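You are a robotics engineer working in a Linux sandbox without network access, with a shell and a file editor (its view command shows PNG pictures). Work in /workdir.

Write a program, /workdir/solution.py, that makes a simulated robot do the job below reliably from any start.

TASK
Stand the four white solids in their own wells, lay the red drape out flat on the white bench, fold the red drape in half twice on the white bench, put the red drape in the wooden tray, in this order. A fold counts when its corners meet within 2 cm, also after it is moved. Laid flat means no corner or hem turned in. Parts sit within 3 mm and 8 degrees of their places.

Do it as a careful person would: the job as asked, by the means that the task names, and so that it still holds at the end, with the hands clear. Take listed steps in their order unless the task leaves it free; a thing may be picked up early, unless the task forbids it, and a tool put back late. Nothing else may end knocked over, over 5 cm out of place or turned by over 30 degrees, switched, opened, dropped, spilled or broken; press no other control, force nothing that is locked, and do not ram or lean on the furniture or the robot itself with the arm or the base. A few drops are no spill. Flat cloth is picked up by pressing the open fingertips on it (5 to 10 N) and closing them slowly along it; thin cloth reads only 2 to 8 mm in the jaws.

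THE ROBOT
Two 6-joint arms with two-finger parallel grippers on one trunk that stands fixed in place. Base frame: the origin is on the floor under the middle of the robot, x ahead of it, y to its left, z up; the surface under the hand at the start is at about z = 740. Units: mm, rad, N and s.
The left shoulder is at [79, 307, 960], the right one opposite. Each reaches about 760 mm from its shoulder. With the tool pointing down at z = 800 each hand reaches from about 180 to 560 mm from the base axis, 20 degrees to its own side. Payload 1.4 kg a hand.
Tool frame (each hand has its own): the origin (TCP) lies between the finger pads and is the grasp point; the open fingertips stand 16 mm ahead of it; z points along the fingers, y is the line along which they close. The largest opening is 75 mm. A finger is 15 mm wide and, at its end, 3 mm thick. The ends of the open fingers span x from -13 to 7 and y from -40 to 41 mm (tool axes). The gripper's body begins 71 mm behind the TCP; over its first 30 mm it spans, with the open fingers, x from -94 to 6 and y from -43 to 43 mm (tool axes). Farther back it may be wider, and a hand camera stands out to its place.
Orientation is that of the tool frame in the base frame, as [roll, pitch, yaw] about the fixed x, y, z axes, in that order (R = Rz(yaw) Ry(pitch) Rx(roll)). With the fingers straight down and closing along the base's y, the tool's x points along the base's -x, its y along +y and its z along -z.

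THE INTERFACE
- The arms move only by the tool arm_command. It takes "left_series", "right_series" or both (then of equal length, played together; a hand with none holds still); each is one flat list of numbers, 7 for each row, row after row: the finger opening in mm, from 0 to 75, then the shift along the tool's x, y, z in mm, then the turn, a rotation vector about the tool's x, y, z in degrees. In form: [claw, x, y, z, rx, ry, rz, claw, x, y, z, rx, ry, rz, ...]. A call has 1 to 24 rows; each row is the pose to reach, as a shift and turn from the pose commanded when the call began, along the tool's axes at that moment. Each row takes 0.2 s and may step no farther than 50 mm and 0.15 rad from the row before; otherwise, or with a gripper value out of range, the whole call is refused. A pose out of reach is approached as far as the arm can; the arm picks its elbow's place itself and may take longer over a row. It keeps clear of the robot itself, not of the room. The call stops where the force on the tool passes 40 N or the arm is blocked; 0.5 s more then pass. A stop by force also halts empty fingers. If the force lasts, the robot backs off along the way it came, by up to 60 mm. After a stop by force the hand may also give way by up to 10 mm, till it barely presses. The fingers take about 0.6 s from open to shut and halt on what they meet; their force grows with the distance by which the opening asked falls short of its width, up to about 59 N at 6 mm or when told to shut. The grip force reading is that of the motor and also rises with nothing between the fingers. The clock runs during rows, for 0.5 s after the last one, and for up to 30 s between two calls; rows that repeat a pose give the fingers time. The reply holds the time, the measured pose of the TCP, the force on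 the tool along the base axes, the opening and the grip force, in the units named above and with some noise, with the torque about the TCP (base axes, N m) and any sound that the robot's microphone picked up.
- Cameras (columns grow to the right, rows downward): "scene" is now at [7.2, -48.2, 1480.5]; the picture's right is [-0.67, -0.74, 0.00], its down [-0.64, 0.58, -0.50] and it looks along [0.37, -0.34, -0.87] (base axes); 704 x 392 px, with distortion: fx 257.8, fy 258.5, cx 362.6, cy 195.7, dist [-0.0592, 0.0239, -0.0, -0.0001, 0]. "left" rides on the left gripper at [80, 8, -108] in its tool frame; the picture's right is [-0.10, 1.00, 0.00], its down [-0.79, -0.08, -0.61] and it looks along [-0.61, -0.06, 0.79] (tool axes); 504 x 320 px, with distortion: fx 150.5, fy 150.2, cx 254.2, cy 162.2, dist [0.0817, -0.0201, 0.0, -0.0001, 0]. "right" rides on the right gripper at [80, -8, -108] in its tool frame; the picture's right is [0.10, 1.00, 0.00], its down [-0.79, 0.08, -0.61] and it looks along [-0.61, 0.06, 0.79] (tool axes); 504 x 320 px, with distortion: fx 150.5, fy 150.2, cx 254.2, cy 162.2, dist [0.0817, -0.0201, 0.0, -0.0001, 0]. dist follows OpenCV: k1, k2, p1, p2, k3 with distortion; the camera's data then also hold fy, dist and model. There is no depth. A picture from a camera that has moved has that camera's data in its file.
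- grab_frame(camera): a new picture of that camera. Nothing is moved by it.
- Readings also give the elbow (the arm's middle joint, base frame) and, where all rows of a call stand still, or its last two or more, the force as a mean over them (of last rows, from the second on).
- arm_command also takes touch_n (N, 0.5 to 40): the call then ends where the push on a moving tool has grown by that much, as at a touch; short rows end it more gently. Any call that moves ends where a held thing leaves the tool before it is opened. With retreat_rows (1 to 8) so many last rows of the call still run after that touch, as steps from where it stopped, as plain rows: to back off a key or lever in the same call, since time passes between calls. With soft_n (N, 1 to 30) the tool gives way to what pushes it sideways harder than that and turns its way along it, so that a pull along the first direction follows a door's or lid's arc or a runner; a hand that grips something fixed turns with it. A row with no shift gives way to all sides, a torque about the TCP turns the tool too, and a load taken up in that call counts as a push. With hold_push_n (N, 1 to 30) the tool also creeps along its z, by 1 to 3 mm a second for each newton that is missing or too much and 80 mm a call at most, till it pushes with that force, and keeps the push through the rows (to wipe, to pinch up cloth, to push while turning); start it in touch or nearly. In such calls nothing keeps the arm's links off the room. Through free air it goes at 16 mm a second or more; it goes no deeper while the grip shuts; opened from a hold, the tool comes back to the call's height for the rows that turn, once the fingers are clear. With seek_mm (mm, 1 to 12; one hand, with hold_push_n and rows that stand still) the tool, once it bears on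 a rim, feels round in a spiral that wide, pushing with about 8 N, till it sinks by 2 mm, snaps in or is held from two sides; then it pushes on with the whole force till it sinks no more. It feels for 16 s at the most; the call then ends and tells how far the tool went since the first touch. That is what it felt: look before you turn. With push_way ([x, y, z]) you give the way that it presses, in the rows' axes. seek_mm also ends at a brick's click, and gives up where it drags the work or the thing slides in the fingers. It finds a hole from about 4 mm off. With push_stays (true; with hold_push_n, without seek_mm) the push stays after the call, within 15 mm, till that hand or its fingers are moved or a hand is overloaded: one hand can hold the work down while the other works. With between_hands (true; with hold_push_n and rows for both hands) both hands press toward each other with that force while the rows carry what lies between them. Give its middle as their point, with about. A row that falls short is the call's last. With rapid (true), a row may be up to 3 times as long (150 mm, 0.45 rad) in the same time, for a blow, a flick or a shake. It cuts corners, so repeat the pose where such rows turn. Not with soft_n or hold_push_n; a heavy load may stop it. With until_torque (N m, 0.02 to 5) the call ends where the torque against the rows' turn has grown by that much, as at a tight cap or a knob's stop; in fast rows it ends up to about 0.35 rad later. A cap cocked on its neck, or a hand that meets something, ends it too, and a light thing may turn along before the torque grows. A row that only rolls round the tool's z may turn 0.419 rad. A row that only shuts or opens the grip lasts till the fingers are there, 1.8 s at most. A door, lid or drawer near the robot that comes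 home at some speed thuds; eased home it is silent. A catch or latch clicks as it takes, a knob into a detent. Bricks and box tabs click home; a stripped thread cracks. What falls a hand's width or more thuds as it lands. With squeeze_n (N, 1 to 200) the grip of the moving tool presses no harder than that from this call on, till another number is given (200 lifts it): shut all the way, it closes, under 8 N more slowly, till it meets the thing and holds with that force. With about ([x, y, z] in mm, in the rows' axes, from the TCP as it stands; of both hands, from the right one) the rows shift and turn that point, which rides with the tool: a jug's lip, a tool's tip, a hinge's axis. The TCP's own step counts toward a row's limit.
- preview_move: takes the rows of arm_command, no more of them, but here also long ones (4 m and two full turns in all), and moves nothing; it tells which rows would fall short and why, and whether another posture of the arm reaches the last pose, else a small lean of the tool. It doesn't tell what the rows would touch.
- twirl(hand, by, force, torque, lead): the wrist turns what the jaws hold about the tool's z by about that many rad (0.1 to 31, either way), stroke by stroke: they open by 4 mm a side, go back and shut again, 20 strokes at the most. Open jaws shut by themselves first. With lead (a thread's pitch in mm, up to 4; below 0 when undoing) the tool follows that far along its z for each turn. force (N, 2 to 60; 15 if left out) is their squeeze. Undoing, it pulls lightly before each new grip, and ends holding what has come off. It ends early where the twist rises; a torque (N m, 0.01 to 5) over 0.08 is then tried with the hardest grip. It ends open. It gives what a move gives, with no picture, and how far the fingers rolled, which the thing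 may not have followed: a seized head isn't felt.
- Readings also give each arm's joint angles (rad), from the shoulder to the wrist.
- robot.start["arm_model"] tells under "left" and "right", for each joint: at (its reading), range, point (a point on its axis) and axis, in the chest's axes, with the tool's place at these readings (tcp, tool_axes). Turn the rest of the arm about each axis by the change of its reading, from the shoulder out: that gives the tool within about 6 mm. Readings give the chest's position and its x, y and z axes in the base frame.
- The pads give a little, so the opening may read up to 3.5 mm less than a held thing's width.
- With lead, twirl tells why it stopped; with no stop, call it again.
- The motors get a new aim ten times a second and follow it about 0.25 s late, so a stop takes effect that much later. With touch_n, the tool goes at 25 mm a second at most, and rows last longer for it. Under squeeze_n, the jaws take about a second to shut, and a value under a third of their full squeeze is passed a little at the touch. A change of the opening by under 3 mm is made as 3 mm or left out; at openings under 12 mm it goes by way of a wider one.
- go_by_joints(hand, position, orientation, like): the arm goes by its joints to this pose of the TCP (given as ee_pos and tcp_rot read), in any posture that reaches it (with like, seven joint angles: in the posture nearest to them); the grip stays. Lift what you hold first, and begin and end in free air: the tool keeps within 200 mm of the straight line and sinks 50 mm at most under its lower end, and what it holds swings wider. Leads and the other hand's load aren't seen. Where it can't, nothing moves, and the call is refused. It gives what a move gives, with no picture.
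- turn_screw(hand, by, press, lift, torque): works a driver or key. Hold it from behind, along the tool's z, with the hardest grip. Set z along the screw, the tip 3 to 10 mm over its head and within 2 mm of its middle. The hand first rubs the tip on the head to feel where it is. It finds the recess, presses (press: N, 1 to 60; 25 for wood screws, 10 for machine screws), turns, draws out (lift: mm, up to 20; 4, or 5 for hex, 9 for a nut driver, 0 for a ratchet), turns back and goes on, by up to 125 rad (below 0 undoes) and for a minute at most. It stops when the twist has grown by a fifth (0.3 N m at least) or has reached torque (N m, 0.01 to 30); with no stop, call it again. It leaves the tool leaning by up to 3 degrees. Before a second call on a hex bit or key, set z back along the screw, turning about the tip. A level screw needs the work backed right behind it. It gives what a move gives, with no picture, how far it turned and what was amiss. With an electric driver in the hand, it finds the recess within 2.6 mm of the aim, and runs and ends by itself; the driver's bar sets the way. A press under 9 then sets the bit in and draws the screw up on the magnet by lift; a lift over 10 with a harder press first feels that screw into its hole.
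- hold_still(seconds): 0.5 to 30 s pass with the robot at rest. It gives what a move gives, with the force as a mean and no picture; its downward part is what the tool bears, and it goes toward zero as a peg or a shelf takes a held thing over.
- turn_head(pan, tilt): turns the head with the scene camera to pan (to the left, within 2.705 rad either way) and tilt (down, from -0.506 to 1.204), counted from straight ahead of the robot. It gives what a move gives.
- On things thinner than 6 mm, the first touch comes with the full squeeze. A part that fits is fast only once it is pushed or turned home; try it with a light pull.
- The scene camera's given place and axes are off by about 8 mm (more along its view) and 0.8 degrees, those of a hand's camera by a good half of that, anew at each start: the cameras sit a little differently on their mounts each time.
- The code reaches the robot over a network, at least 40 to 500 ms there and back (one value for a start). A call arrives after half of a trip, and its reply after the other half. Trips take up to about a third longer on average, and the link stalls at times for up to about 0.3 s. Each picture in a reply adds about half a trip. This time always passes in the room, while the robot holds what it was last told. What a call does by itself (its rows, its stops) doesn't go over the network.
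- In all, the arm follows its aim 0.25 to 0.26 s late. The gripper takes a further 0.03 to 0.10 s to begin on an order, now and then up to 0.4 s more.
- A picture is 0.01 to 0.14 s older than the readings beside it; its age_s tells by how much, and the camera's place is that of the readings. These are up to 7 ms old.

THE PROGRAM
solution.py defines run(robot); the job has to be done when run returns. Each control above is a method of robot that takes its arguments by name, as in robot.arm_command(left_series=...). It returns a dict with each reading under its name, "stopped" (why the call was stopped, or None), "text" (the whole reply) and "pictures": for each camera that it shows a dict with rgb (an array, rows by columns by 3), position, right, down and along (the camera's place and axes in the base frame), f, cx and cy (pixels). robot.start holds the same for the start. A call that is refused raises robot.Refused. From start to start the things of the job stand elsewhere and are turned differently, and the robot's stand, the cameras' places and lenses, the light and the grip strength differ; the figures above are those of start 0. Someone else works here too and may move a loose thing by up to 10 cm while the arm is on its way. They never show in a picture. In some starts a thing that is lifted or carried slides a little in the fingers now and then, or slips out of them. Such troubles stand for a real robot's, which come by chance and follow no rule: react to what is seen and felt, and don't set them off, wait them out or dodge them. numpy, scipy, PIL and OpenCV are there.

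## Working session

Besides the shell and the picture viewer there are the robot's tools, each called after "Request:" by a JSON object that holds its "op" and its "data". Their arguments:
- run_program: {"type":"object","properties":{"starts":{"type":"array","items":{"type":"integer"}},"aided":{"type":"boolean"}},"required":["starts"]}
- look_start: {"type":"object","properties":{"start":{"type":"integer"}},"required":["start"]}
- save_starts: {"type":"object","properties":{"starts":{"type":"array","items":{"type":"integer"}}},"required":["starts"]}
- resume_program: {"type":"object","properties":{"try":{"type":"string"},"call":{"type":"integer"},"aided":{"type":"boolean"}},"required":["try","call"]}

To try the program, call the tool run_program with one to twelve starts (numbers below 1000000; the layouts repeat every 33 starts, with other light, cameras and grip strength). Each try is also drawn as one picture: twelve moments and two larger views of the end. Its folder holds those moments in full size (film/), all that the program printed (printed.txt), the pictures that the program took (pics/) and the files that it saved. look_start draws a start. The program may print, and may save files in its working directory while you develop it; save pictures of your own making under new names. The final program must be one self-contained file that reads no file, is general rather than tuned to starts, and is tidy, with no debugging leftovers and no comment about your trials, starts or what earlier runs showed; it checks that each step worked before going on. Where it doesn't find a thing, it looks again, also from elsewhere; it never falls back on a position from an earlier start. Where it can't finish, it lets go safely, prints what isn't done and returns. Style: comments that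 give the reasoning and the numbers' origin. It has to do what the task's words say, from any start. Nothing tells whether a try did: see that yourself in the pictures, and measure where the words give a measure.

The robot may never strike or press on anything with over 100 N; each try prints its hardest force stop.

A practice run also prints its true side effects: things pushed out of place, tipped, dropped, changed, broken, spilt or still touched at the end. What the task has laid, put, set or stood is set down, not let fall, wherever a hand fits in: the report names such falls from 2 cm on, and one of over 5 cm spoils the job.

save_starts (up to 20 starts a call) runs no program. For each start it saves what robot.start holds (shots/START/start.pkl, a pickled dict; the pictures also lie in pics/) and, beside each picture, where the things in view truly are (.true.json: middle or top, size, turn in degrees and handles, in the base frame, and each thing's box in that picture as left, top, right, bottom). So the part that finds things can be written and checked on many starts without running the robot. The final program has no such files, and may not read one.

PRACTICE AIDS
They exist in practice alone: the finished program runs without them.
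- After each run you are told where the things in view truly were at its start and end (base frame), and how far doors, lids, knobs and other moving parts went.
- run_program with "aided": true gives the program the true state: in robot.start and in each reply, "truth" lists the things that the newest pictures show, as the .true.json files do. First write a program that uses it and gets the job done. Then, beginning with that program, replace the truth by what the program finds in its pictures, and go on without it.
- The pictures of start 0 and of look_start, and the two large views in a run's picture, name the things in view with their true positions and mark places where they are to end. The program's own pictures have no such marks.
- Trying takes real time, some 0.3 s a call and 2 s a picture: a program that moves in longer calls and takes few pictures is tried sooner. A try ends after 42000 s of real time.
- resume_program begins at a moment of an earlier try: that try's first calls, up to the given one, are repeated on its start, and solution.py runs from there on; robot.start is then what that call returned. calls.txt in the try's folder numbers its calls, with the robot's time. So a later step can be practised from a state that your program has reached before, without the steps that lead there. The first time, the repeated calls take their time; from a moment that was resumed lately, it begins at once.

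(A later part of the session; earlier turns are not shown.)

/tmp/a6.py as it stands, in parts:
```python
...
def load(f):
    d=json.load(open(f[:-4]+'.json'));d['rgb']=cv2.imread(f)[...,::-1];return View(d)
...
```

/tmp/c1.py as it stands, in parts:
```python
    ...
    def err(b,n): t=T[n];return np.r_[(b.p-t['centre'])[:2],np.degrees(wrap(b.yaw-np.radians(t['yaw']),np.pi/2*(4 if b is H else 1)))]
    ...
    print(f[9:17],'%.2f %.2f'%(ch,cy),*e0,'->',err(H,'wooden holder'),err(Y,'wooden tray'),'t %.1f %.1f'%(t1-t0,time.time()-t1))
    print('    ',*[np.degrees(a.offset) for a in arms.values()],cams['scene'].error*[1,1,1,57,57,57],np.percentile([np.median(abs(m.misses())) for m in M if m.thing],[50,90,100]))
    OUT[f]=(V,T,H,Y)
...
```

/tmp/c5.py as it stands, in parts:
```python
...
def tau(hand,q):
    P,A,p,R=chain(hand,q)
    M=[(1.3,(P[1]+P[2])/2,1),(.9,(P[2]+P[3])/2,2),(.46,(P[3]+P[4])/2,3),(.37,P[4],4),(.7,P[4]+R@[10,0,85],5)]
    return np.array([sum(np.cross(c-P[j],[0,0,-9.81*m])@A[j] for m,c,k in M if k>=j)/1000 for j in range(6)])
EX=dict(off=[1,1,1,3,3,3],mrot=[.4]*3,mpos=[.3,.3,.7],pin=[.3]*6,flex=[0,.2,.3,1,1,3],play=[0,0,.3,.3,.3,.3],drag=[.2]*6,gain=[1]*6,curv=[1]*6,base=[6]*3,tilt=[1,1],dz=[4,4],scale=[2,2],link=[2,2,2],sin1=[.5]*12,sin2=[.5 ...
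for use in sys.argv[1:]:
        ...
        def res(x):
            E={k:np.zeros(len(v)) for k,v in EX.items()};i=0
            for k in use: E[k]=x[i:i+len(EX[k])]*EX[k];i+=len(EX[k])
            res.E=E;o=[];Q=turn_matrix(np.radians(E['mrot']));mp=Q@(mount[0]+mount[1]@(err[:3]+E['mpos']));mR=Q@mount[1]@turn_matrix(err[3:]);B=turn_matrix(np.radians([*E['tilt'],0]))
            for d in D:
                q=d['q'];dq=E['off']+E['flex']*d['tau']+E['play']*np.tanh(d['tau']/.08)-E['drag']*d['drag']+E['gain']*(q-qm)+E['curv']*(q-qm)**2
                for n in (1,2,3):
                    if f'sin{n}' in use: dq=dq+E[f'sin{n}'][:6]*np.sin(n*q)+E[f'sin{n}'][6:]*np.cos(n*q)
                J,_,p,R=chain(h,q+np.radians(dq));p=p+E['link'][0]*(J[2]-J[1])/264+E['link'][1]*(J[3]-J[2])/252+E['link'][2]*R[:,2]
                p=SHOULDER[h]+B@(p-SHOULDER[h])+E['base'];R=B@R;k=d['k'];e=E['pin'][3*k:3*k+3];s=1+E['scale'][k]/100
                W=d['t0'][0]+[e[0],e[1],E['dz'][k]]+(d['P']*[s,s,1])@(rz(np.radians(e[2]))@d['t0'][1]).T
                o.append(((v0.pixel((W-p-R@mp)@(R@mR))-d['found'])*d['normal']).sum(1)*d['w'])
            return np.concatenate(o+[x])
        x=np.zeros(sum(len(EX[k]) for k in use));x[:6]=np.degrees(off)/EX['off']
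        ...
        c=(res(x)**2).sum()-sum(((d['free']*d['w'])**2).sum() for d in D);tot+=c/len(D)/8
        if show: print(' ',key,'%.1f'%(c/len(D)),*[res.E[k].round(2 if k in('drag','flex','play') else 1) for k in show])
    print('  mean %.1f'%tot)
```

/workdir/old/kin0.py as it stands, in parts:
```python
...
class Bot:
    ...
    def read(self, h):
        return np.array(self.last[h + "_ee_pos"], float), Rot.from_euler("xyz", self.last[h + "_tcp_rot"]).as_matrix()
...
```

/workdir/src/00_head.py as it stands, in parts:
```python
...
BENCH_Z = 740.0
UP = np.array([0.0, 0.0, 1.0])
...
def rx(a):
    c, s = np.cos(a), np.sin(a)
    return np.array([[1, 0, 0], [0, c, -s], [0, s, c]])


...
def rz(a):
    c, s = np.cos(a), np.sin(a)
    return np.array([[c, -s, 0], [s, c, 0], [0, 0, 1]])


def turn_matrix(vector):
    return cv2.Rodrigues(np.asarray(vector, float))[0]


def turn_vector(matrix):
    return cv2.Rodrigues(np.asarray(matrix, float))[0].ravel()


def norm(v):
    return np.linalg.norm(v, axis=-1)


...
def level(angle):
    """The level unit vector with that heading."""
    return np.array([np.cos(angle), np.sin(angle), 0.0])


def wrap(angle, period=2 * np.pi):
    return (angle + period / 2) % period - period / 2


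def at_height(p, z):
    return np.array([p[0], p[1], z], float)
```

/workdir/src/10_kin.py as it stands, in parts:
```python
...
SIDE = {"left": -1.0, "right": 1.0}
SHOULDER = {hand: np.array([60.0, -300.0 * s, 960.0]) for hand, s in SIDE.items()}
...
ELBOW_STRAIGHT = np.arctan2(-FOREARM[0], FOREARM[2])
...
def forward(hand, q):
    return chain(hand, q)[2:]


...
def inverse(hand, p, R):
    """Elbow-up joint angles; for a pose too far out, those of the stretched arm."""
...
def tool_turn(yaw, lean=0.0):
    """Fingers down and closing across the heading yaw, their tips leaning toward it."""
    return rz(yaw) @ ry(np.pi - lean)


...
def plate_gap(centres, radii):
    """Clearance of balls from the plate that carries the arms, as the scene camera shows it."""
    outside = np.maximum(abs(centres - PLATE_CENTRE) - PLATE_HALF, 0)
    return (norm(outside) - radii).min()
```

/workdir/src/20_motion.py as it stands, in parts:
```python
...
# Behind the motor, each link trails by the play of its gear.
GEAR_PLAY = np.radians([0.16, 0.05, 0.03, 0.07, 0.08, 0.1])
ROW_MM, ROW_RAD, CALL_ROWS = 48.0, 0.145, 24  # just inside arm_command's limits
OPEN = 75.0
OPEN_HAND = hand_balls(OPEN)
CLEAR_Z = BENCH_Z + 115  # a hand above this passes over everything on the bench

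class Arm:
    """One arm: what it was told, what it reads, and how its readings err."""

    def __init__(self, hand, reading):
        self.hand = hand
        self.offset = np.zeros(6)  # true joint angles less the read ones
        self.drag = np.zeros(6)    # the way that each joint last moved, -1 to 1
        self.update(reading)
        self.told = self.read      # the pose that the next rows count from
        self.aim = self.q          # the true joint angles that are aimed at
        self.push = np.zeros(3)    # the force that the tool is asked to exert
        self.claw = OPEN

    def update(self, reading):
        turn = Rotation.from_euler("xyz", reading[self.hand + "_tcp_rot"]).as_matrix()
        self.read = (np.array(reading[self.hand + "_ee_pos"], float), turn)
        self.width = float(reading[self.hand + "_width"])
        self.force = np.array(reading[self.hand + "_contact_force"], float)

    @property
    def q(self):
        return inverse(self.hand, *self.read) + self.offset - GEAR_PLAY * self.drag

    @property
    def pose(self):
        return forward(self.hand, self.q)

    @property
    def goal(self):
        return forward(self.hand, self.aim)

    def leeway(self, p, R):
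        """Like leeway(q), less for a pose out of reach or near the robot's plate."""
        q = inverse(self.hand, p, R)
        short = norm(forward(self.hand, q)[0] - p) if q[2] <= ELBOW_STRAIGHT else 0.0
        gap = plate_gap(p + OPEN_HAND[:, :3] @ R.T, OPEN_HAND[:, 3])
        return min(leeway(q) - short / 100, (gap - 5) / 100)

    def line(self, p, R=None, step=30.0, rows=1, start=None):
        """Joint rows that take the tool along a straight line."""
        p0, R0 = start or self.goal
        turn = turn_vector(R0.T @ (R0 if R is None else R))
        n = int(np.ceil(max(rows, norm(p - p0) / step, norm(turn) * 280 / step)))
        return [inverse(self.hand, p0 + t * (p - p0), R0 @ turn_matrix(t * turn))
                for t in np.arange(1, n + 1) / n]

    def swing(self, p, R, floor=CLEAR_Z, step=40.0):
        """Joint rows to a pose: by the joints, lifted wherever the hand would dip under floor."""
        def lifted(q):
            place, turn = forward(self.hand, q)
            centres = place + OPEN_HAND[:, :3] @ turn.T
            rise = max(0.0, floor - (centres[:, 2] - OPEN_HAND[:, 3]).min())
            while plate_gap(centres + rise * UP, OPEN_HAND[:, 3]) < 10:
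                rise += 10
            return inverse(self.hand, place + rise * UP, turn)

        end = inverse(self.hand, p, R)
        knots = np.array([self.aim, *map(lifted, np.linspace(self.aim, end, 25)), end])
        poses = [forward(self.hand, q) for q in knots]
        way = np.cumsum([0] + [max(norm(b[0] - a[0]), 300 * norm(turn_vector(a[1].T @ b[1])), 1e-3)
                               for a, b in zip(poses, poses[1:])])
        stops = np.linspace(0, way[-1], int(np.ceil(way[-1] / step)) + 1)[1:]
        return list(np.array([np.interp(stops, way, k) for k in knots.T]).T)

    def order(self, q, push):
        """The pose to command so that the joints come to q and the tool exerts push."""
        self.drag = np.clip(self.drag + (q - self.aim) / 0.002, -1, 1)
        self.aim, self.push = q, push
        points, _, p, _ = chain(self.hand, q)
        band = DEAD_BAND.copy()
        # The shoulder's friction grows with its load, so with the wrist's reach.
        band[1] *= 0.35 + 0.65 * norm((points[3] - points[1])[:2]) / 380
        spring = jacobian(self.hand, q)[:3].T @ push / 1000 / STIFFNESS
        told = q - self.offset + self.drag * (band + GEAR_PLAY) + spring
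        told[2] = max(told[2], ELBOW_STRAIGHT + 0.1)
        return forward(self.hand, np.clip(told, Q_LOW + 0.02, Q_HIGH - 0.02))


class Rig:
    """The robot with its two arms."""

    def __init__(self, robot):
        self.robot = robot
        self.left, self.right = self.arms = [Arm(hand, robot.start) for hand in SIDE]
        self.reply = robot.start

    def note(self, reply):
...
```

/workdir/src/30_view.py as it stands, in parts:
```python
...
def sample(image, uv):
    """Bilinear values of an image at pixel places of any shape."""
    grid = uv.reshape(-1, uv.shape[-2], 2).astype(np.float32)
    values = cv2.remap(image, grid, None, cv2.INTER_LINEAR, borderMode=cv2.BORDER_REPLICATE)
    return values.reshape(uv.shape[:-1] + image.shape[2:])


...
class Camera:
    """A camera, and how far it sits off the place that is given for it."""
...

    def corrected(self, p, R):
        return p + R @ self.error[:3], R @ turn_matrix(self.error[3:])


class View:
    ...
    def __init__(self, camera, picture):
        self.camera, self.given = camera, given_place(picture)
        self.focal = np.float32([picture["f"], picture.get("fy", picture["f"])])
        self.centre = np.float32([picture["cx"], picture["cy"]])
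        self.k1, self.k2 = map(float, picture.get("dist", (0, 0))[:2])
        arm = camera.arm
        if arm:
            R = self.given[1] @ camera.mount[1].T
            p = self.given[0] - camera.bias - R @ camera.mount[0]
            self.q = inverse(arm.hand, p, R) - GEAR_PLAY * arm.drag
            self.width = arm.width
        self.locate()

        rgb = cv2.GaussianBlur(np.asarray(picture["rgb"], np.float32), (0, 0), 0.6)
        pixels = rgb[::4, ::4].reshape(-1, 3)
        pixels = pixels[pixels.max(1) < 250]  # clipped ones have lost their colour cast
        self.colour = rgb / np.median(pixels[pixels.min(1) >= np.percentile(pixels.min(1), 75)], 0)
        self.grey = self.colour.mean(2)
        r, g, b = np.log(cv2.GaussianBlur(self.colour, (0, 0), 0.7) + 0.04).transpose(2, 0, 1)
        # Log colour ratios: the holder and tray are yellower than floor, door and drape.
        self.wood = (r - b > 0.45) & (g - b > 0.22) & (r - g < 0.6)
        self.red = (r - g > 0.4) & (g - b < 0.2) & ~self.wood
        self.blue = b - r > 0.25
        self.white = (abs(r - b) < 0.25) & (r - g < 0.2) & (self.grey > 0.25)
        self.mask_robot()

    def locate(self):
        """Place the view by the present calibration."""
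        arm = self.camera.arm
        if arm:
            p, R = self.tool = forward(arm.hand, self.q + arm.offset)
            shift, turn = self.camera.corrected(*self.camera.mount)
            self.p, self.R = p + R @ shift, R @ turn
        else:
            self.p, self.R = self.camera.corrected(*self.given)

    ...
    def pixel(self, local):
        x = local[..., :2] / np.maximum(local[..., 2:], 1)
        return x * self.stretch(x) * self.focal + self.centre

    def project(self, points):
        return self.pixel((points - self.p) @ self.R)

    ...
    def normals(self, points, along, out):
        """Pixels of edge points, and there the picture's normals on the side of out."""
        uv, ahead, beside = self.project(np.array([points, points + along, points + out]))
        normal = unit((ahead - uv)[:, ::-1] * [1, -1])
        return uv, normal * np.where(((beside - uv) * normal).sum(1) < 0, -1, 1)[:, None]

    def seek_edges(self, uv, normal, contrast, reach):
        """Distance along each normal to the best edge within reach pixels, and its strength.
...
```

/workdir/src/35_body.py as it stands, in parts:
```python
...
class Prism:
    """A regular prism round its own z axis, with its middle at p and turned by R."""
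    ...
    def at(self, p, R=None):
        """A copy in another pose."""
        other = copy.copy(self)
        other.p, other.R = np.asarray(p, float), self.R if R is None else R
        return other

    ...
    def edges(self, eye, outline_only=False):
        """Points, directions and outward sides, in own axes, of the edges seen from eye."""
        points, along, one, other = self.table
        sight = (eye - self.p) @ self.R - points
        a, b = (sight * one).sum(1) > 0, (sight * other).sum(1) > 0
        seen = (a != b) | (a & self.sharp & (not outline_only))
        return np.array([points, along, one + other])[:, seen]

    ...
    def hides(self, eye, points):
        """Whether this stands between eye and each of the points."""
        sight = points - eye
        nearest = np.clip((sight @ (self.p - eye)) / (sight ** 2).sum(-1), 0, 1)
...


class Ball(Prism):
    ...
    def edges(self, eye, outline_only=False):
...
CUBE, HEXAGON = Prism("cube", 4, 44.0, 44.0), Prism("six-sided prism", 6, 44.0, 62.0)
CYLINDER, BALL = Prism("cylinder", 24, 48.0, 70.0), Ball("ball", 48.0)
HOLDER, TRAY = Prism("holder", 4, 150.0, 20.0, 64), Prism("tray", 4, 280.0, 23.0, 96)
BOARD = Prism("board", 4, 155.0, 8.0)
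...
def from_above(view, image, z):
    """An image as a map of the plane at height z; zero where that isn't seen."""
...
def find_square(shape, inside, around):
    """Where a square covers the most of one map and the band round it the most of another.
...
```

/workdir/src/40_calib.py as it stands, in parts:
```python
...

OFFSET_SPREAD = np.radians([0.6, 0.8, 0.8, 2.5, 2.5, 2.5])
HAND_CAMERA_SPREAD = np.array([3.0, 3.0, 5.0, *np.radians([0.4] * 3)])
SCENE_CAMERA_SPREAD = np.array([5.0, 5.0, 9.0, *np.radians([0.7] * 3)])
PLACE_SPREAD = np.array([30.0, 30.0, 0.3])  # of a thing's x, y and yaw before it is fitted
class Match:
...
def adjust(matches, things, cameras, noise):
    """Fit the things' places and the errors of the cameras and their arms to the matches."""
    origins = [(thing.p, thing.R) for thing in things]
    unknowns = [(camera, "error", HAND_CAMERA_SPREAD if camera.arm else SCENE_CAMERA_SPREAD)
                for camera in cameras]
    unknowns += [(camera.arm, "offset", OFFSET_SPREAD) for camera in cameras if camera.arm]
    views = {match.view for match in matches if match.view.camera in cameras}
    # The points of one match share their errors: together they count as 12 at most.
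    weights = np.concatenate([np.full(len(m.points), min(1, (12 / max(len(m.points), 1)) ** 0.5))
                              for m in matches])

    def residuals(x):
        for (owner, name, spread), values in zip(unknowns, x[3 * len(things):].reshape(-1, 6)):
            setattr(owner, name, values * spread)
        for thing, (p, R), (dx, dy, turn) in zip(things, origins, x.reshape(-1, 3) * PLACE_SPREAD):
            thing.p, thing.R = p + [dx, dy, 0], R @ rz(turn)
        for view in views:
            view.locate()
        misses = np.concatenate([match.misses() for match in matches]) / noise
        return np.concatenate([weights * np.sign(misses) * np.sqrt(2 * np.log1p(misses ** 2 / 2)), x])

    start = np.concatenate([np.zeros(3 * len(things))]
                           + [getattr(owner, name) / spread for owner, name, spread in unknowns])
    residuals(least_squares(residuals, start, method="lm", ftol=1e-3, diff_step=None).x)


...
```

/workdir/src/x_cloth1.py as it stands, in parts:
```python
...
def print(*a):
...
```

```bash
cd /workdir && export OMP_NUM_THREADS=1 OPENBLAS_NUM_THREADS=1; python3 - <<'P'
s=open('/tmp/c5.py').read()
s=s.replace("base=[6]*3","base=[15]*3")
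s=s.replace("    print('  mean","""        if show:
            s0=pickle.load(open('runs/014_start%s/survey.pkl'%key[:-1].strip('/'),'rb'))[0];a=Arm(h,s0);E=res.E;t=tau(h,a.q)
            print('        at start',a.read[0],forward(h,a.q+np.radians(E['off']+E['flex']*t+E['gain']*(a.q-qm)))[0]+E['base']-a.read[0],'bias',Camera(h,s0,a).bias)
    print('  mean""")
open('/tmp/c5.py','w').write(s)
P
python3 /tmp/c5.py ,off,-drag,-dz,-scale,base ,drag,dz,scale,flex,play,base,gain
```

```text
['drag', 'dz', 'scale', 'base']
  22l 21.2 [ 0.4  1.  -0.4  2.6  1.8  0.8] [11.  -2.8 -3.9]
        at start [186.2 622.9 964. ] [ 4.61 -9.79 -5.36] bias [ 0.6  -1.14 -0.84]
  22r 35.4 [ 0.2  1.  -0.3 -0.8  0.6 -0.1] [-0.2  0.6 -3.1]
        at start [265.9  46.6 964.8] [ 2.42  3.62 -9.16] bias [0.72 0.67 0.45]
  38l 22.1 [-0.   0.5 -0.4  3.  -0.4 -0. ] [12.6 -0.2 -7.5]
        at start [315.9 440.1 991.9] [ 3.05 -5.52 -6.28] bias [-0.93 -0.41 -0.98]
  38r 36.6 [-0.   0.7 -0.   2.   0.5  1.7] [ 9.2  0.4 -4.5]
        at start [270.9  24.7 986.1] [ 5.58 -5.75 -7.84] bias [0.32 0.18 0.42]
  64l 37.8 [-0.8  0.9 -0.7  3.8 -1.8 -1. ] [15.1  0.5 -6.2]
        at start [247.2 340.  961.6] [ 3.14 -3.66 -3.26] bias [-0.35  0.72 -0.71]
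  64r 38.5 [ 0.3  0.1  0.7 -0.1  1.1  0.4] [ 4.   1.1 -5.6]
        at start [268.6  19.7 964.5] [ 3.53 -1.26 -9.91] bias [-0.02  0.26  0.41]
  9/l 25.2 [ 0.5  0.5 -0.1  1.3  2.1 -2.6] [ 7.4 -4.7 -4.7]
        at start [ 296.9  368.3 1026.4] [ 2.42  0.15 -4.33] bias [-0.82  0.03 -0.82]
  9/r 28.7 [-0.3  0.2  0.5 -1.7 -0.7 -0.3] [-3.3 -1.4 -6.7]
        at start [265.5  53.3 964.7] [ -0.16   2.73 -10.24] bias [-0.04 -0.15  0.11]
  mean 30.7
['drag', 'dz', 'scale', 'flex', 'play', 'base', 'gain']
  22l 15.4 [0.12 0.11 0.05 0.02 0.09 0.08] [-0.9  1.2] [-1.1 -2. ] [ 0.   -0.06 -0.04  0.43 -0.84 -0.03] [0.   0.   0.06 0.04 0.02 0.03] [12.1 -3.7 -3.9] [ 0.1  0.1 -0.7 -0.5 -0.5 -0. ]
        at start [186.2 622.9 964. ] [  4.61 -10.62  -6.09] bias [ 0.6  -1.14 -0.84]
  22r 29.5 [ 0.11  0.06  0.03  0.03  0.02 -0.01] [ 0.5 -0.4] [-0.8 -1.5] [ 0.    0.2  -0.27  0.73 -0.5   1.07] [ 0.    0.    0.17 -0.01  0.16  0.22] [ 0.4  0.7 -1.6] [-0.  -0.9  0.2  0.5  0.3 -0.1]
        at start [265.9  46.6 964.8] [ 2.86  3.78 -8.27] bias [0.72 0.67 0.45]
  38l 15.2 [0.11 0.08 0.04 0.07 0.09 0.11] [-1.2  1.6] [-1.1 -1.4] [ 0.   -0.07  0.12  0.45  0.38  0.63] [ 0.    0.   -0.01  0.08  0.14  0.08] [13.4 -0.3 -5.6] [-0.   0.8 -0.1  0.1  0.3  0. ]
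        at start [315.9 440.1 991.9] [ 3.63 -5.97 -5.88] bias [-0.93 -0.41 -0.98]
  38r 26.1 [ 0.12  0.07  0.02  0.02  0.09 -0.02] [0.  0.7] [ 0.  -0.9] [ 0.   -0.04 -0.5  -0.24 -2.1   1.27] [0.   0.   0.12 0.06 0.15 0.14] [  7.7  -1.9 -10.1] [-0.4 -0.8 -0.6 -1.4 -0.5 -0.2]
        at start [270.9  24.7 986.1] [ 3.71 -7.86 -6.11] bias [0.32 0.18 0.42]
  64l 24.7 [0.16 0.15 0.09 0.06 0.13 0.12] [-3.2  3.3] [-1.3 -2. ] [ 0.   -0.18  0.01  0.96  0.49 -1.19] [ 0.    0.    0.07 -0.02 -0.06 -0.1 ] [15.  -1.6 -1.4] [-0.   0.6 -0.9 -0.1  0.2 -0.1]
        at start [247.2 340.  961.6] [ 6.37 -4.5  -4.96] bias [-0.35  0.72 -0.71]
  64r 23.2 [0.13 0.07 0.03 0.   0.02 0.03] [ 3.2 -2.7] [-0.3 -0.1] [ 0.    0.07 -0.12  0.58  1.38 -1.64] [ 0.    0.    0.07  0.05  0.22 -0.21] [ 1.5 -0.2 -7.9] [-0.3 -0.   0.2 -0.   1.4 -0.3]
        at start [268.6  19.7 964.5] [ 3.33 -1.41 -8.43] bias [-0.02  0.26  0.41]
  9/l 18.1 [0.18 0.09 0.03 0.04 0.1  0.11] [-1.3  1.6] [-1.1 -1.6] [ 0.    0.07  0.14  0.24 -0.51  0.7 ] [ 0.    0.   -0.02  0.04  0.06  0.12] [ 8.5 -5.5 -4.5] [ 0.  -0.2 -0.1  0.1 -0.  -0. ]
        at start [ 296.9  368.3 1026.4] [ 3.19 -0.49 -5.26] bias [-0.82  0.03 -0.82]
  9/r 19.7 [0.16 0.06 0.04 0.03 0.01 0.  ] [ 1.2 -0.9] [ 0.4 -0.2] [ 0.    0.14  0.14  0.42  0.32 -0.04] [ 0.    0.    0.01 -0.01  0.12 -0.02] [-3.7 -1.2 -4.6] [-0.1 -0.3  0.1 -0.1  0.5 -0.3]
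        at start [265.5  53.3 964.7] [ 0.24  2.79 -6.69] bias [-0.04 -0.15  0.11]
  mean 21.5
```

```bash
cd /workdir && export OMP_NUM_THREADS=1 OPENBLAS_NUM_THREADS=1; python3 - <<'P'
s=open('/tmp/c5.py').read()
s=s.replace("EX=dict(","EX=dict(trot=[3]*3,brot=[3]*3,toff=[8]*3,orot=[3]*4,radial=[8,8],pfield=[2]*9,rfield=[.5]*9,focal=[1,1,1,1,1],")
s=s.replace(";k=d['k'];",""";k=d['k']
                u=(p-[350,0,950])/100;p=p+R@E['toff']+rz(SIDE[h]*q[0])[:,:2]@E['radial']+E['pfield'].reshape(3,3)@u;R=turn_matrix(np.radians(E['brot']+E['orot']@_[[0,3,4,5]]+E['rfield'].reshape(3,3)@u))@R@turn_matrix(np.radians(E['trot']))
                v0.focal=np.array([150.5,150.2])*(1+E['focal'][:2]/100);v0.centre=[254.2,162.2]+E['focal'][2:4];v0.k1=.0817+E['focal'][4]/100
                """)
s=s.replace("        if show:\n            s0","        if 0:\n            s0")
open('/tmp/c5.py','w').write(s)
P
B=-drag,-dz,-scale,-flex; (python3 /tmp/c5.py ,$B,-trot ,$B,-brot ,$B,-toff ,$B,-orot ,$B,-radial ,$B,-focal ,$B,-base,-brot > /tmp/o1 &  python3 /tmp/c5.py ,$B,-base,-pfield ,$B,-base,-brot,-rfield ,$B,-base,-toff ,$B,-base,-orot ,$B,-base,-focal ,$B,-base,-tilt,-focal > /tmp/o2; wait); cat /tmp/o1 /tmp/o2 | paste - -
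```

```text
['drag', 'dz', 'scale', 'flex', 'trot']	  mean 41.4
['drag', 'dz', 'scale', 'flex', 'brot']	  mean 33.3
['drag', 'dz', 'scale', 'flex', 'toff']	  mean 40.0
['drag', 'dz', 'scale', 'flex', 'orot']	  mean 37.8
['drag', 'dz', 'scale', 'flex', 'radial']	  mean 39.1
['drag', 'dz', 'scale', 'flex', 'focal']	  mean 38.7
['drag', 'dz', 'scale', 'flex', 'base', 'brot']	  mean 19.0
['drag', 'dz', 'scale', 'flex', 'base', 'pfield']	  mean 18.5
['drag', 'dz', 'scale', 'flex', 'base', 'brot', 'rfield']	  mean 14.9
['drag', 'dz', 'scale', 'flex', 'base', 'toff']	  mean 22.2
['drag', 'dz', 'scale', 'flex', 'base', 'orot']	  mean 22.0
['drag', 'dz', 'scale', 'flex', 'base', 'focal']	  mean 20.9
['drag', 'dz', 'scale', 'flex', 'base', 'tilt', 'focal']	  mean 16.6
```

```bash
cd /workdir && export OMP_NUM_THREADS=1 OPENBLAS_NUM_THREADS=1; python3 - <<'P'
s=open('src/20_motion.py').read()
a=s.index("class Arm:");b=s.index("class Rig:")
s=s[:a]+'''class Arm:
    """One arm: what it was told, what it reads, and how its readings err."""

    def __init__(self, hand, reading):
        self.hand, self.shoulder = hand, SHOULDER[hand]
        self.ahead = inverse(hand, self.shoulder + [300, 0, -100], tool_turn(0))
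        self.set_error(np.zeros(12))
        self.drag = np.zeros(6)  # the way that each joint last moved, -1 to 1
        self.update(reading)
        self.told = self.read    # the pose that the next rows count from
        self.aim = self.q        # the true joint angles that are aimed at
        self.push = np.zeros(3)  # the force that the tool is asked to exert
        self.claw = OPEN

    def set_error(self, error):
        """Six joint offsets, then a shift and a turn of the whole arm.

        The shift is counted at a tool ahead of the shoulder, where it is least.
        """
        self.error, self.offset, self.turn = error, error[:6], turn_matrix(error[9:])
        read, true = (forward(self.hand, self.ahead + d)[0] for d in (0, self.offset))
        self.shift = read + error[6:9] - self.turn @ true

    def tool(self, q):
        """The true pose of the tool at true joint angles."""
        p, R = forward(self.hand, q)
        return self.turn @ p + self.shift, self.turn @ R

    def joints(self, p, R):
        return inverse(self.hand, (p - self.shift) @ self.turn, self.turn.T @ R)

    def update(self, reading):
        turn = Rotation.from_euler("xyz", reading[self.hand + "_tcp_rot"]).as_matrix()
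        self.read = (np.array(reading[self.hand + "_ee_pos"], float), turn)
        self.width = float(reading[self.hand + "_width"])
        self.force = np.array(reading[self.hand + "_contact_force"], float)

    @property
    def q(self):
        return inverse(self.hand, *self.read) + self.offset - GEAR_PLAY * self.drag

    @property
    def pose(self):
        return self.tool(self.q)

    @property
    def goal(self):
        return self.tool(self.aim)

    def leeway(self, p, R):
        """Like leeway(q), less for a pose out of reach or near the robot's plate."""
        q = self.joints(p, R)
        short = norm(self.tool(q)[0] - p) if q[2] <= ELBOW_STRAIGHT else 0.0
        gap = plate_gap(p + OPEN_HAND[:, :3] @ R.T, OPEN_HAND[:, 3])
        return min(leeway(q) - short / 100, (gap - 5) / 100)

    def line(self, p, R=None, step=30.0, rows=1, start=None):
        """Joint rows that take the tool along a straight line."""
        p0, R0 = start or self.goal
        turn = turn_vector(R0.T @ (R0 if R is None else R))
        n = int(np.ceil(max(rows, norm(p - p0) / step, norm(turn) * 280 / step)))
        return [self.joints(p0 + t * (p - p0), R0 @ turn_matrix(t * turn))
                for t in np.arange(1, n + 1) / n]

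    def swing(self, p, R, floor=CLEAR_Z, step=40.0):
        """Joint rows to a pose: by the joints, lifted wherever the hand would dip under floor."""
        def lifted(q):
            place, turn = self.tool(q)
            centres = place + OPEN_HAND[:, :3] @ turn.T
            rise = max(0.0, floor - (centres[:, 2] - OPEN_HAND[:, 3]).min())
            while plate_gap(centres + rise * UP, OPEN_HAND[:, 3]) < 10:
                rise += 10
            return self.joints(place + rise * UP, turn)

        end = self.joints(p, R)
        knots = np.array([self.aim, *map(lifted, np.linspace(self.aim, end, 25)), end])
        poses = [self.tool(q) for q in knots]
        way = np.cumsum([0] + [max(norm(b[0] - a[0]), 300 * norm(turn_vector(a[1].T @ b[1])), 1e-3)
                               for a, b in zip(poses, poses[1:])])
        stops = np.linspace(0, way[-1], int(np.ceil(way[-1] / step)) + 1)[1:]
        return list(np.array([np.interp(stops, way, k) for k in knots.T]).T)

'''+s[s.index("    def order(self"):]
s=s.replace("GEAR_PLAY = np.radians([0.16, 0.05, 0.03, 0.07, 0.08, 0.1])","GEAR_PLAY = np.radians([0.14, 0.08, 0.04, 0.04, 0.07, 0.08])")
open('src/20_motion.py','w').write(s)

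s=open('src/30_view.py').read()
s=s.replace("self.tool = forward(arm.hand, self.q + arm.offset)","self.tool = arm.tool(self.q + arm.offset)")
s=s.replace("""    def corrected(self, p, R):""","""    def set_error(self, error):
        self.error = error

    def corrected(self, p, R):""")
open('src/30_view.py','w').write(s)

s=open('src/35_body.py').read()
s=s.replace('Prism("holder", 4, 150.0, 20.0, 64), Prism("tray", 4, 280.0, 23.0, 96)','Prism("holder", 4, 149.0, 20.0, 64), Prism("tray", 4, 277.0, 24.0, 96)')
open('src/35_body.py','w').write(s)

s=open('src/40_calib.py').read()
s=s.replace("OFFSET_SPREAD = np.radians([0.6, 0.8, 0.8, 2.5, 2.5, 2.5])","ARM_SPREAD = np.array([*np.radians([0.4, 0.6, 0.5, 2.5, 2.0, 2.0]), 4, 3, 6, *np.radians([0.3, 0.6, 0.1])])")
s=s.replace("""    unknowns = [(camera, "error", HAND_CAMERA_SPREAD if camera.arm else SCENE_CAMERA_SPREAD)
                for camera in cameras]
    unknowns += [(camera.arm, "offset", OFFSET_SPREAD) for camera in cameras if camera.arm]
""","""    unknowns = [(c, HAND_CAMERA_SPREAD if c.arm else SCENE_CAMERA_SPREAD) for c in cameras]
    unknowns += [(c.arm, ARM_SPREAD) for c in cameras if c.arm]
    cuts = np.cumsum([3 * len(things)] + [len(spread) for _, spread in unknowns])
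""")
s=s.replace("""        for (owner, name, spread), values in zip(unknowns, x[3 * len(things):].reshape(-1, 6)):
            setattr(owner, name, values * spread)
        for thing, (p, R), (dx, dy, turn) in zip(things, origins, x.reshape(-1, 3) * PLACE_SPREAD):""","""        places, *errors = np.split(x, cuts)
        for (owner, spread), error in zip(unknowns, errors):
            owner.set_error(error * spread)
        for thing, (p, R), (dx, dy, turn) in zip(things, origins, places.reshape(-1, 3) * PLACE_SPREAD):""")
s=s.replace("""    start = np.concatenate([np.zeros(3 * len(things))]
                           + [getattr(owner, name) / spread for owner, name, spread in unknowns])
    residuals(least_squares(residuals, start, method="lm", ftol=1e-3, diff_step=None).x)""","""    start = np.concatenate([np.zeros(cuts[0])] + [owner.error / spread for owner, spread in unknowns])
    residuals(least_squares(residuals, start, ftol=1e-3).x)""")
open('src/40_calib.py','w').write(s)
P
sed -i 's/np.degrees(a.offset) for a/(a.error*np.r_[[57.3]*6,1,1,1,57,57,57]).round(1)[:11] for a/' /tmp/c1.py; python3 /tmp/c1.py | cut -c1-220
```

```text
start12/ 0.98 0.27 [ 2. -5. -2.] [ 18. -17.   3.] -> [3.11 0.03 0.41] [2.39 1.12 0.6 ] t 0.9 2.1
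     [-0.3  0.  -0.1 -1.4 -1.4  1.1  1.9  2.1 -1.6  0.5  0.6] [-0.1  1.4  0.5 -3.3 -0.6 -2.5  0.1 -1.6 -1.1 -0.2 -0.8] [ 2.75  1.8  -2.94 -0.47 -0.33  0.6 ] [0.31 0.41 0.54]
start24/ 0.98 0.13 [-11.  -7.  -2.] [ -3. -13.   1.] -> [ 1.85 -1.24 -0.08] [ 1.92 -0.43 -0.09] t 0.9 2.0
     [ 0.4  0.6 -0.3 -2.5  1.4  1.5  0.5  1.9 -1.3  0.6  0.4] [ 0.4  1.8  0.4 -3.5  1.   3.6 -0.9 -1.5 -3.9 -0.1 -1.1] [ 0.29 -1.02  3.56 -0.03 -0.63  0.02] [0.23 0.55 1.03]
start30/ 0.97 0.28 [16. -8.  1.] [  1. -18.   1.] -> [2.54 1.58 0.16] [ 2.13 -5.51 -0.01] t 0.9 2.0
     [ 0.  -0.2  0.1 -1.9 -0.3 -1.8  1.6  1.5 -4.6  0.7 -0.1] [ 0.   0.9  0.2  1.3 -0.1 -5.6 -1.  -1.4 -0.8 -0.4 -0.4] [ 0.79  1.41  6.16 -0.62 -0.03 -0.46] [0.21 0.65 1.64]
start1/s 0.97 0.90 [  8. -11.  -2.] [  4. -14.  -1.] -> [-2.85  4.58  0.26] [-2.94  2.07 -0.42] t 0.9 1.8
     [-0.1  1.1 -1.1 -2.9 -0.1 -3.  -0.1 -2.2 -0.9 -0.4  0.1] [-0.3  0.4 -0.5  0.2 -1.1 -2.9  0.7  1.2 -3.3 -0.5 -0.6] [-2.92  0.4  -0.82 -0.36 -0.73 -0.38] [0.18 0.33 0.34]
start11/ 1.00 1.00 [16.  7. -1.] [ 17. -11.   0.] -> [-5.63  4.54  0.5 ] [-3.42  1.31 -0.07] t 0.9 1.8
     [-0.   0.5 -1.9 -3.5  0.6  0.3  0.1 -0.8 -3.3 -0.4  0.7] [-0.3  0.9 -0.9 -3.7 -1.5  4.7  1.3  1.7 -4.2 -0.6 -0.7] [ 1.27  4.54 10.52 -0.7  -0.75 -0.  ] [0.24 0.36 0.46]
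start17/ 0.99 1.00 [18. -7.  2.] [ 17. -15.  -2.] -> [-1.34  3.87  0.26] [-2.81  0.62 -0.31] t 0.9 1.8
     [ 0.2  1.6 -1.4  2.5  2.8 -2.8  0.8 -2.4  1.5 -0.3  0.7] [ 0.2  0.3 -0.6  1.2  0.1  2.5  0.8  1.3 -4.9 -0.4 -0.7] [-3.59  2.15  0.35 -0.89 -0.73  0.09] [0.19 0.28 0.43]
start18/ 0.99 0.98 [-7.  3. -2.] [1. 6. 2.] -> [-0.25  4.15 -0.74] [-2.36  2.13 -0.37] t 0.8 1.8
     [-0.1  0.9 -1.1 -1.6 -0.7  2.7  0.5 -1.4  1.2 -0.2  0.4] [-0.   1.  -0.2  2.3  0.2 -1.5  1.3  1.8 -3.2 -0.4 -0.5] [ 0.58  1.75 -8.62  0.04  0.17  0.44] [0.22 0.34 0.46]
start2/s 0.97 0.78 [15. 11.  2.] [15.  4. -1.] -> [0.9  7.06 0.09] [ 1.31  5.29 -0.17] t 0.8 1.9
     [ 0.   2.1 -0.7  3.3  1.  -3.1  0.8 -1.9  1.1 -0.7  0.2] [ 0.1  0.6  0.2 -1.5  1.3  1.2  1.8  1.6 -2.2 -0.3 -0.7] [-1.64  4.08 -1.45 -0.67  0.05  0.23] [0.21 0.27 0.32]
start27/ 1.00 0.97 [-6. 13. -2.] [-1. 15.  2.] -> [ 0.81  7.37 -0.37] [-0.32  6.18 -0.04] t 0.8 1.9
     [ 0.3  2.4 -2.1  4.7  1.   2.7  0.2 -4.   3.3 -0.5  0.2] [ 0.3  0.4  0.1  2.4  1.1  0.5  0.6  5.  -2.1 -0.1 -0.5] [ 2.55  1.34 -2.52  0.18  0.39  0.19] [0.28 0.49 0.69]
start32/ 0.98 0.95 [-16.  -3.   0.] [-6.  2. -1.] -> [ 0.56  2.07 -0.37] [-4.65  0.79 -0.41] t 0.9 2.2
     [-0.3  0.1 -1.1 -1.4 -1.6  2.4  2.  -0.4  0.2 -0.1  1.6] [ 0.1  0.2 -0.6  3.5  0.4 -2.3 -2.   0.3 -4.2 -0.3 -0.4] [-0.27 -0.75 -5.58  0.37  0.11  0.63] [0.2  0.26 0.45]
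start9/s 0.97 0.95 [ 6. -3.  1.] [ 5.  3. -1.] -> [-1.36  2.98  0.49] [-1.15  1.75  0.37] t 0.8 1.8
     [ 0.1  0.5 -0.7  0.8  1.7 -2.8  1.4  1.1 -2.1 -0.2  0.3] [-0.3  0.5 -0.3 -1.1 -1.2 -0.9  3.   0.5 -4.3 -0.6 -0.7] [  4.47   6.07 -11.39  -0.05  -0.31  -0.45] [0.23 0.33 0.51]
```

```bash
cd /workdir && export OMP_NUM_THREADS=1 OPENBLAS_NUM_THREADS=1; cat > src/45_find_solids.py <<'E'
# -------------------------------------------------------- finding the solids
# White on a white bench, the solids show only by their shading. A pose is
# therefore judged by how well its edges lie along edges in several views.

LEAN_ON_BOARD = np.radians(15)  # the tilt of a solid with one side of its foot on the board


def edge_evidence(view, blur):
    """Per pixel: an edge's doubled direction and clearness, a colour no solid has, free sight."""
    if blur not in view.evidence:
        image = cv2.GaussianBlur(np.log(view.colour + 0.3), (0, 0), blur)
        gx, gy = (cv2.Sobel(image, -1, i, 1 - i, scale=1 / 8) for i in (1, 0))
        xx, yy, xy = (gx * gx).mean(2), (gy * gy).mean(2), (gx * gy).mean(2)
        # Weak edges count as much as strong ones, unless they are grain or a strong one's flank.
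        scale = 0.5 * (xx + yy + cv2.GaussianBlur(xx + yy, (0, 0), 2 * blur)) + 0.008 ** 2
        layers = (xx - yy) / scale, 2 * xy / scale, ~view.white, view.open
        view.evidence[blur] = np.float32(np.dstack(layers) * view.open[..., None])
    return view.evidence[blur]


def seen_edges(solid, view, others):
    points, along, out = solid.edges(view.p) @ solid.R.T
    points += solid.p
    free = (points - view.p) @ view.R[:, 2] > 20
    for other in others:
        free &= ~other.hides(view.p, points)
    return points[free], *view.normals(points[free], along[free], out[free])


def solid_score(solid, views, others=(), shifts=np.zeros((1, 3)), blur=0.6):
    """How well the solid fits at each shift: about 0 by chance, 1 for clear edges all round."""
    total, count = 0.0, 8.0 * len(views)
    for view in views:
        points, _, normal = seen_edges(solid, view, others)
        if len(points):
            uv = view.pixel(np.float32((points - view.p) @ view.R) + np.float32(shifts @ view.R)[:, None])
            evidence = edge_evidence(view, blur)
            on, within = sample(evidence, uv), sample(evidence, uv - np.float32(2.5 * normal))
            nx, ny = normal.T
            total = total + on[..., 0] @ (nx * nx - ny * ny) + on[..., 1] @ (2 * nx * ny)
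            total = total - 1.5 * within[..., 2].sum(1)
            count = count + on[..., 3].sum(1)
    return total / count * np.ones(len(shifts))


def fit_solid(solid, views, others=(), spread=(15, 15, 4, 0, 0, 0.3), reaches=(4, 3, 3, 2, 2, 2)):
    """The solid drawn onto the nearest edges; spread says how freely it may shift and turn."""
    start, spread, x = solid, np.array(spread, float), np.zeros(6)
    for reach in reaches:
        hessian, gradient = np.eye(6), -x
        for view in views:
            points, uv, normal = seen_edges(solid, view, others)
            if not len(points):
                continue
            distance, strength = view.seek_edges(uv, normal, None, reach)
            weight = sample(view.open, uv) * strength / (strength + 0.03) / (1 + (3 * distance / reach) ** 2)
            pull = ((view.project(points + np.eye(3)[:, None]) - uv) * normal).sum(2).T
            rows = np.hstack([pull, np.cross(points - solid.p, pull)]) * spread
            hessian += rows.T @ (weight[:, None] * rows)
            gradient = gradient + rows.T @ (weight * distance)
        x = x + np.linalg.solve(hessian, gradient)
        solid = start.at(start.p + x[:3] * spread[:3], turn_matrix(x[3:] * spread[3:]) @ start.R)
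    return solid


def resting_turns(shape):
    """The ways that a shape can rest on something level, with the height of its middle."""
    yaws = [0.0] if shape.round else np.radians(np.arange(0, 360 / shape.sides, 15))
    turns = [(rz(yaw), shape.height / 2) for yaw in yaws]
    if shape.height > shape.across:
        turns += [(rz(yaw) @ rx(np.pi / 2), shape.across / 2) for yaw in np.radians(np.arange(0, 180, 15))]
    return turns


def rough_poses(shape, views, centre, radius, count):
    """The best few resting poses on a 5 mm grid round centre."""
    cells = np.mgrid[-40:41:5, -40:41:5, 0:1].reshape(3, -1).T
    n = np.ceil((radius - 40) / 85)
    tiles = [t for t in np.mgrid[-n:n + 1, -n:n + 1, 0:1].reshape(3, -1).T * 85 if norm(t) < radius + 30]
    found = []
    for (R, height), tile in itertools.product(resting_turns(shape), tiles):
        # Half the board's thickness is near enough for both the bench and the board.
        solid = shape.at(at_height(centre + tile, BENCH_Z + BOARD.height / 2 + height), R)
        scores = solid_score(solid, views, shifts=cells, blur=1.2)
        found += [(scores[i], solid.at(solid.p + cells[i])) for i in np.argsort(-scores)[:3]]
    best = []
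    for _, solid in sorted(found, key=lambda pair: -pair[0]):
        if all(norm(solid.p - b.p) > 12 or abs(solid.R[:, 2] @ b.R[:, 2]) < 0.7 for b in best):
            best.append(solid)
            if len(best) == count:
                break
    return best


def fitted_poses(solid, views, others=()):
    """Scored fits that begin at a rough pose, level or leaning any way over the board's edge."""
    fit = fit_solid(solid, views, others)
    fits = [(solid_score(fit, views, others)[0], fit)]
    if solid.R[2, 2] > 0.9 and solid.name != BALL.name:
        for way in np.radians(np.arange(0, 360, 60)):
            R = turn_matrix(LEAN_ON_BOARD * level(way)) @ solid.R
            leaning = solid.at(solid.p + 0.35 * solid.height * (UP - R[:, 2]), R)
            fit = fit_solid(leaning, views, others, (15, 15, 3, 0.2, 0.2, 0.3))
            if abs(np.arccos(fit.R[2, 2]) - LEAN_ON_BOARD) < np.radians(7):
                fits.append((solid_score(fit, views, others)[0] - 0.02, fit))
    return fits


def find_solids(shapes, views, centre, radius, others=()):
    """The best set of poses, one for each shape and none inside another, with their scores."""
    options = []
    for shape in shapes:
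        rough = rough_poses(shape, views, centre, radius, 8)
        options.append([max(fitted_poses(r, views, others), key=lambda pair: pair[0]) for r in rough])

    def merit(choice):
        clashes = sum(norm(a[1].p - b[1].p) < 40 for a, b in itertools.combinations(choice, 2))
        return sum(score for score, _ in choice) - clashes

    return max(itertools.product(*options), key=merit), options
E
sed -i 's/^        self.mask_robot()$/        self.mask_robot()\n        self.evidence = {}/' src/30_view.py
cat > /tmp/s1.py <<'E'
exec(open('/workdir/tools/lib.py').read())
OUT=pickle.load(open('/tmp/cal.pkl','rb'));ims=[]
for f,(V,T,H,Y) in OUT.items():
    for v in V: v.evidence={}
    t0=time.time();v=V[0];b=from_above(v,v.blue,748);B,c=find_square(BOARD,b,-b)
    W=[v for v in V if v.camera.name=='left'][:3]+[V[0]]
    best,opts=find_solids([CUBE,HEXAGON,CYLINDER,BALL],W,B.p,190)
    d=H.p-T['wooden holder']['centre'];d[2]=0
    s=f[14:16]+' %.1fs'%(time.time()-t0)
    for (sc,b),o in zip(best,opts):
        t=T['white '+b.name];e=b.p-t['centre']-d
        s+=' | %s %.2f/%.2f %s t%d/%d'%(b.name[:3],sc,max([0]+[x for x,y in o if norm(y.p-b.p)>25]),e.round().astype(int),np.degrees(np.arccos(b.R[2,2])),t['tilt']*(b.name!='ball'))+('' if b.round else ' y%d'%np.degrees(wrap(b.yaw-np.radians(t['yaw']),2*np.pi/b.sides)))
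    print(s)
E
python3 /tmp/s1.py
```

```text
12 3.3s | cub 0.69/0.31 [-1  0 -4] t0/0 y0 | six 0.52/0.44 [-1 -1 -3] t16/17 y-2 | cyl 0.60/0.30 [ 0  0 -4] t0/0 | bal 0.53/0.27 [ 2  1 -6] t0/0
24 3.2s | cub 0.71/0.30 [-1  0 -4] t0/0 y0 | six 0.56/0.47 [-1  0 -4] t0/0 y0 | cyl 0.63/0.39 [ 0  0 -4] t0/0 | bal 0.42/0.28 [-1  0 -2] t0/0
30 3.3s | cub 0.75/0.26 [ 0 -1 -8] t0/0 y0 | six 0.54/0.45 [-2  0 -4] t0/0 y0 | cyl 0.63/0.38 [ 0 -1 -5] t0/0 | bal 0.50/0.38 [-1 -2 -3] t0/0
1/ 3.0s | cub 0.68/0.37 [-1 -1 -3] t0/0 y0 | six 0.49/0.43 [ 0  0 -2] t13/14 y0 | cyl 0.62/0.33 [-1  0 -5] t90/90 | bal 0.59/0.34 [-1 -1 -1] t0/0
11 3.2s | cub 0.60/0.24 [ 0 -1 -3] t14/14 y0 | six 0.60/0.50 [ 0  0 -3] t14/15 y0 | cyl 0.76/0.26 [ 0  0 -3] t0/0 | bal 0.65/0.31 [ 0  0 -2] t0/0
17 3.3s | cub 0.76/0.30 [-2  0 -2] t0/0 y0 | six 0.64/0.43 [-1  0 -2] t13/13 y0 | cyl 0.62/0.34 [-1  0 -3] t14/15 | bal 0.42/0.30 [-1  1 -2] t0/0
18 3.6s | cub 0.69/0.26 [-2  1 -3] t0/0 y0 | six 0.52/0.45 [-1  1 -2] t0/0 y-2 | cyl 0.65/0.44 [-1  1 -3] t0/0 | bal 0.48/0.34 [ 2 -3 -1] t0/0
2/ 3.5s | cub 0.77/0.27 [-2 -1 -2] t0/0 y0 | six 0.48/0.41 [-2  1 -2] t13/15 y0 | cyl 0.57/0.28 [-2  0 -2] t14/15 | bal 0.50/0.32 [-2  1 -1] t0/0
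27 3.5s | cub 0.67/0.41 [-3 -2 -3] t0/0 y0 | six 0.37/0.44 [ 2 -4  0] t13/18 y-11 | cyl 0.63/0.25 [-1 -2 -3] t0/0 | bal 0.39/0.29 [-3 -9  0] t0/0
32 3.4s | cub 0.69/0.35 [-1  3 -1] t0/0 y-1 | six 0.58/0.51 [ 1  4 -1] t0/0 y-1 | cyl 0.72/0.46 [-1  2 -2] t90/90 | bal 0.51/0.38 [0 5 0] t0/0
9/ 3.5s | cub 0.66/0.35 [ 0  1 -3] t0/0 y0 | six 0.53/0.32 [ 0  1 -3] t0/0 y-1 | cyl 0.45/0.36 [-1 -2 -2] t90/90 | bal 0.53/0.30 [ 0  1 -4] t0/0
```

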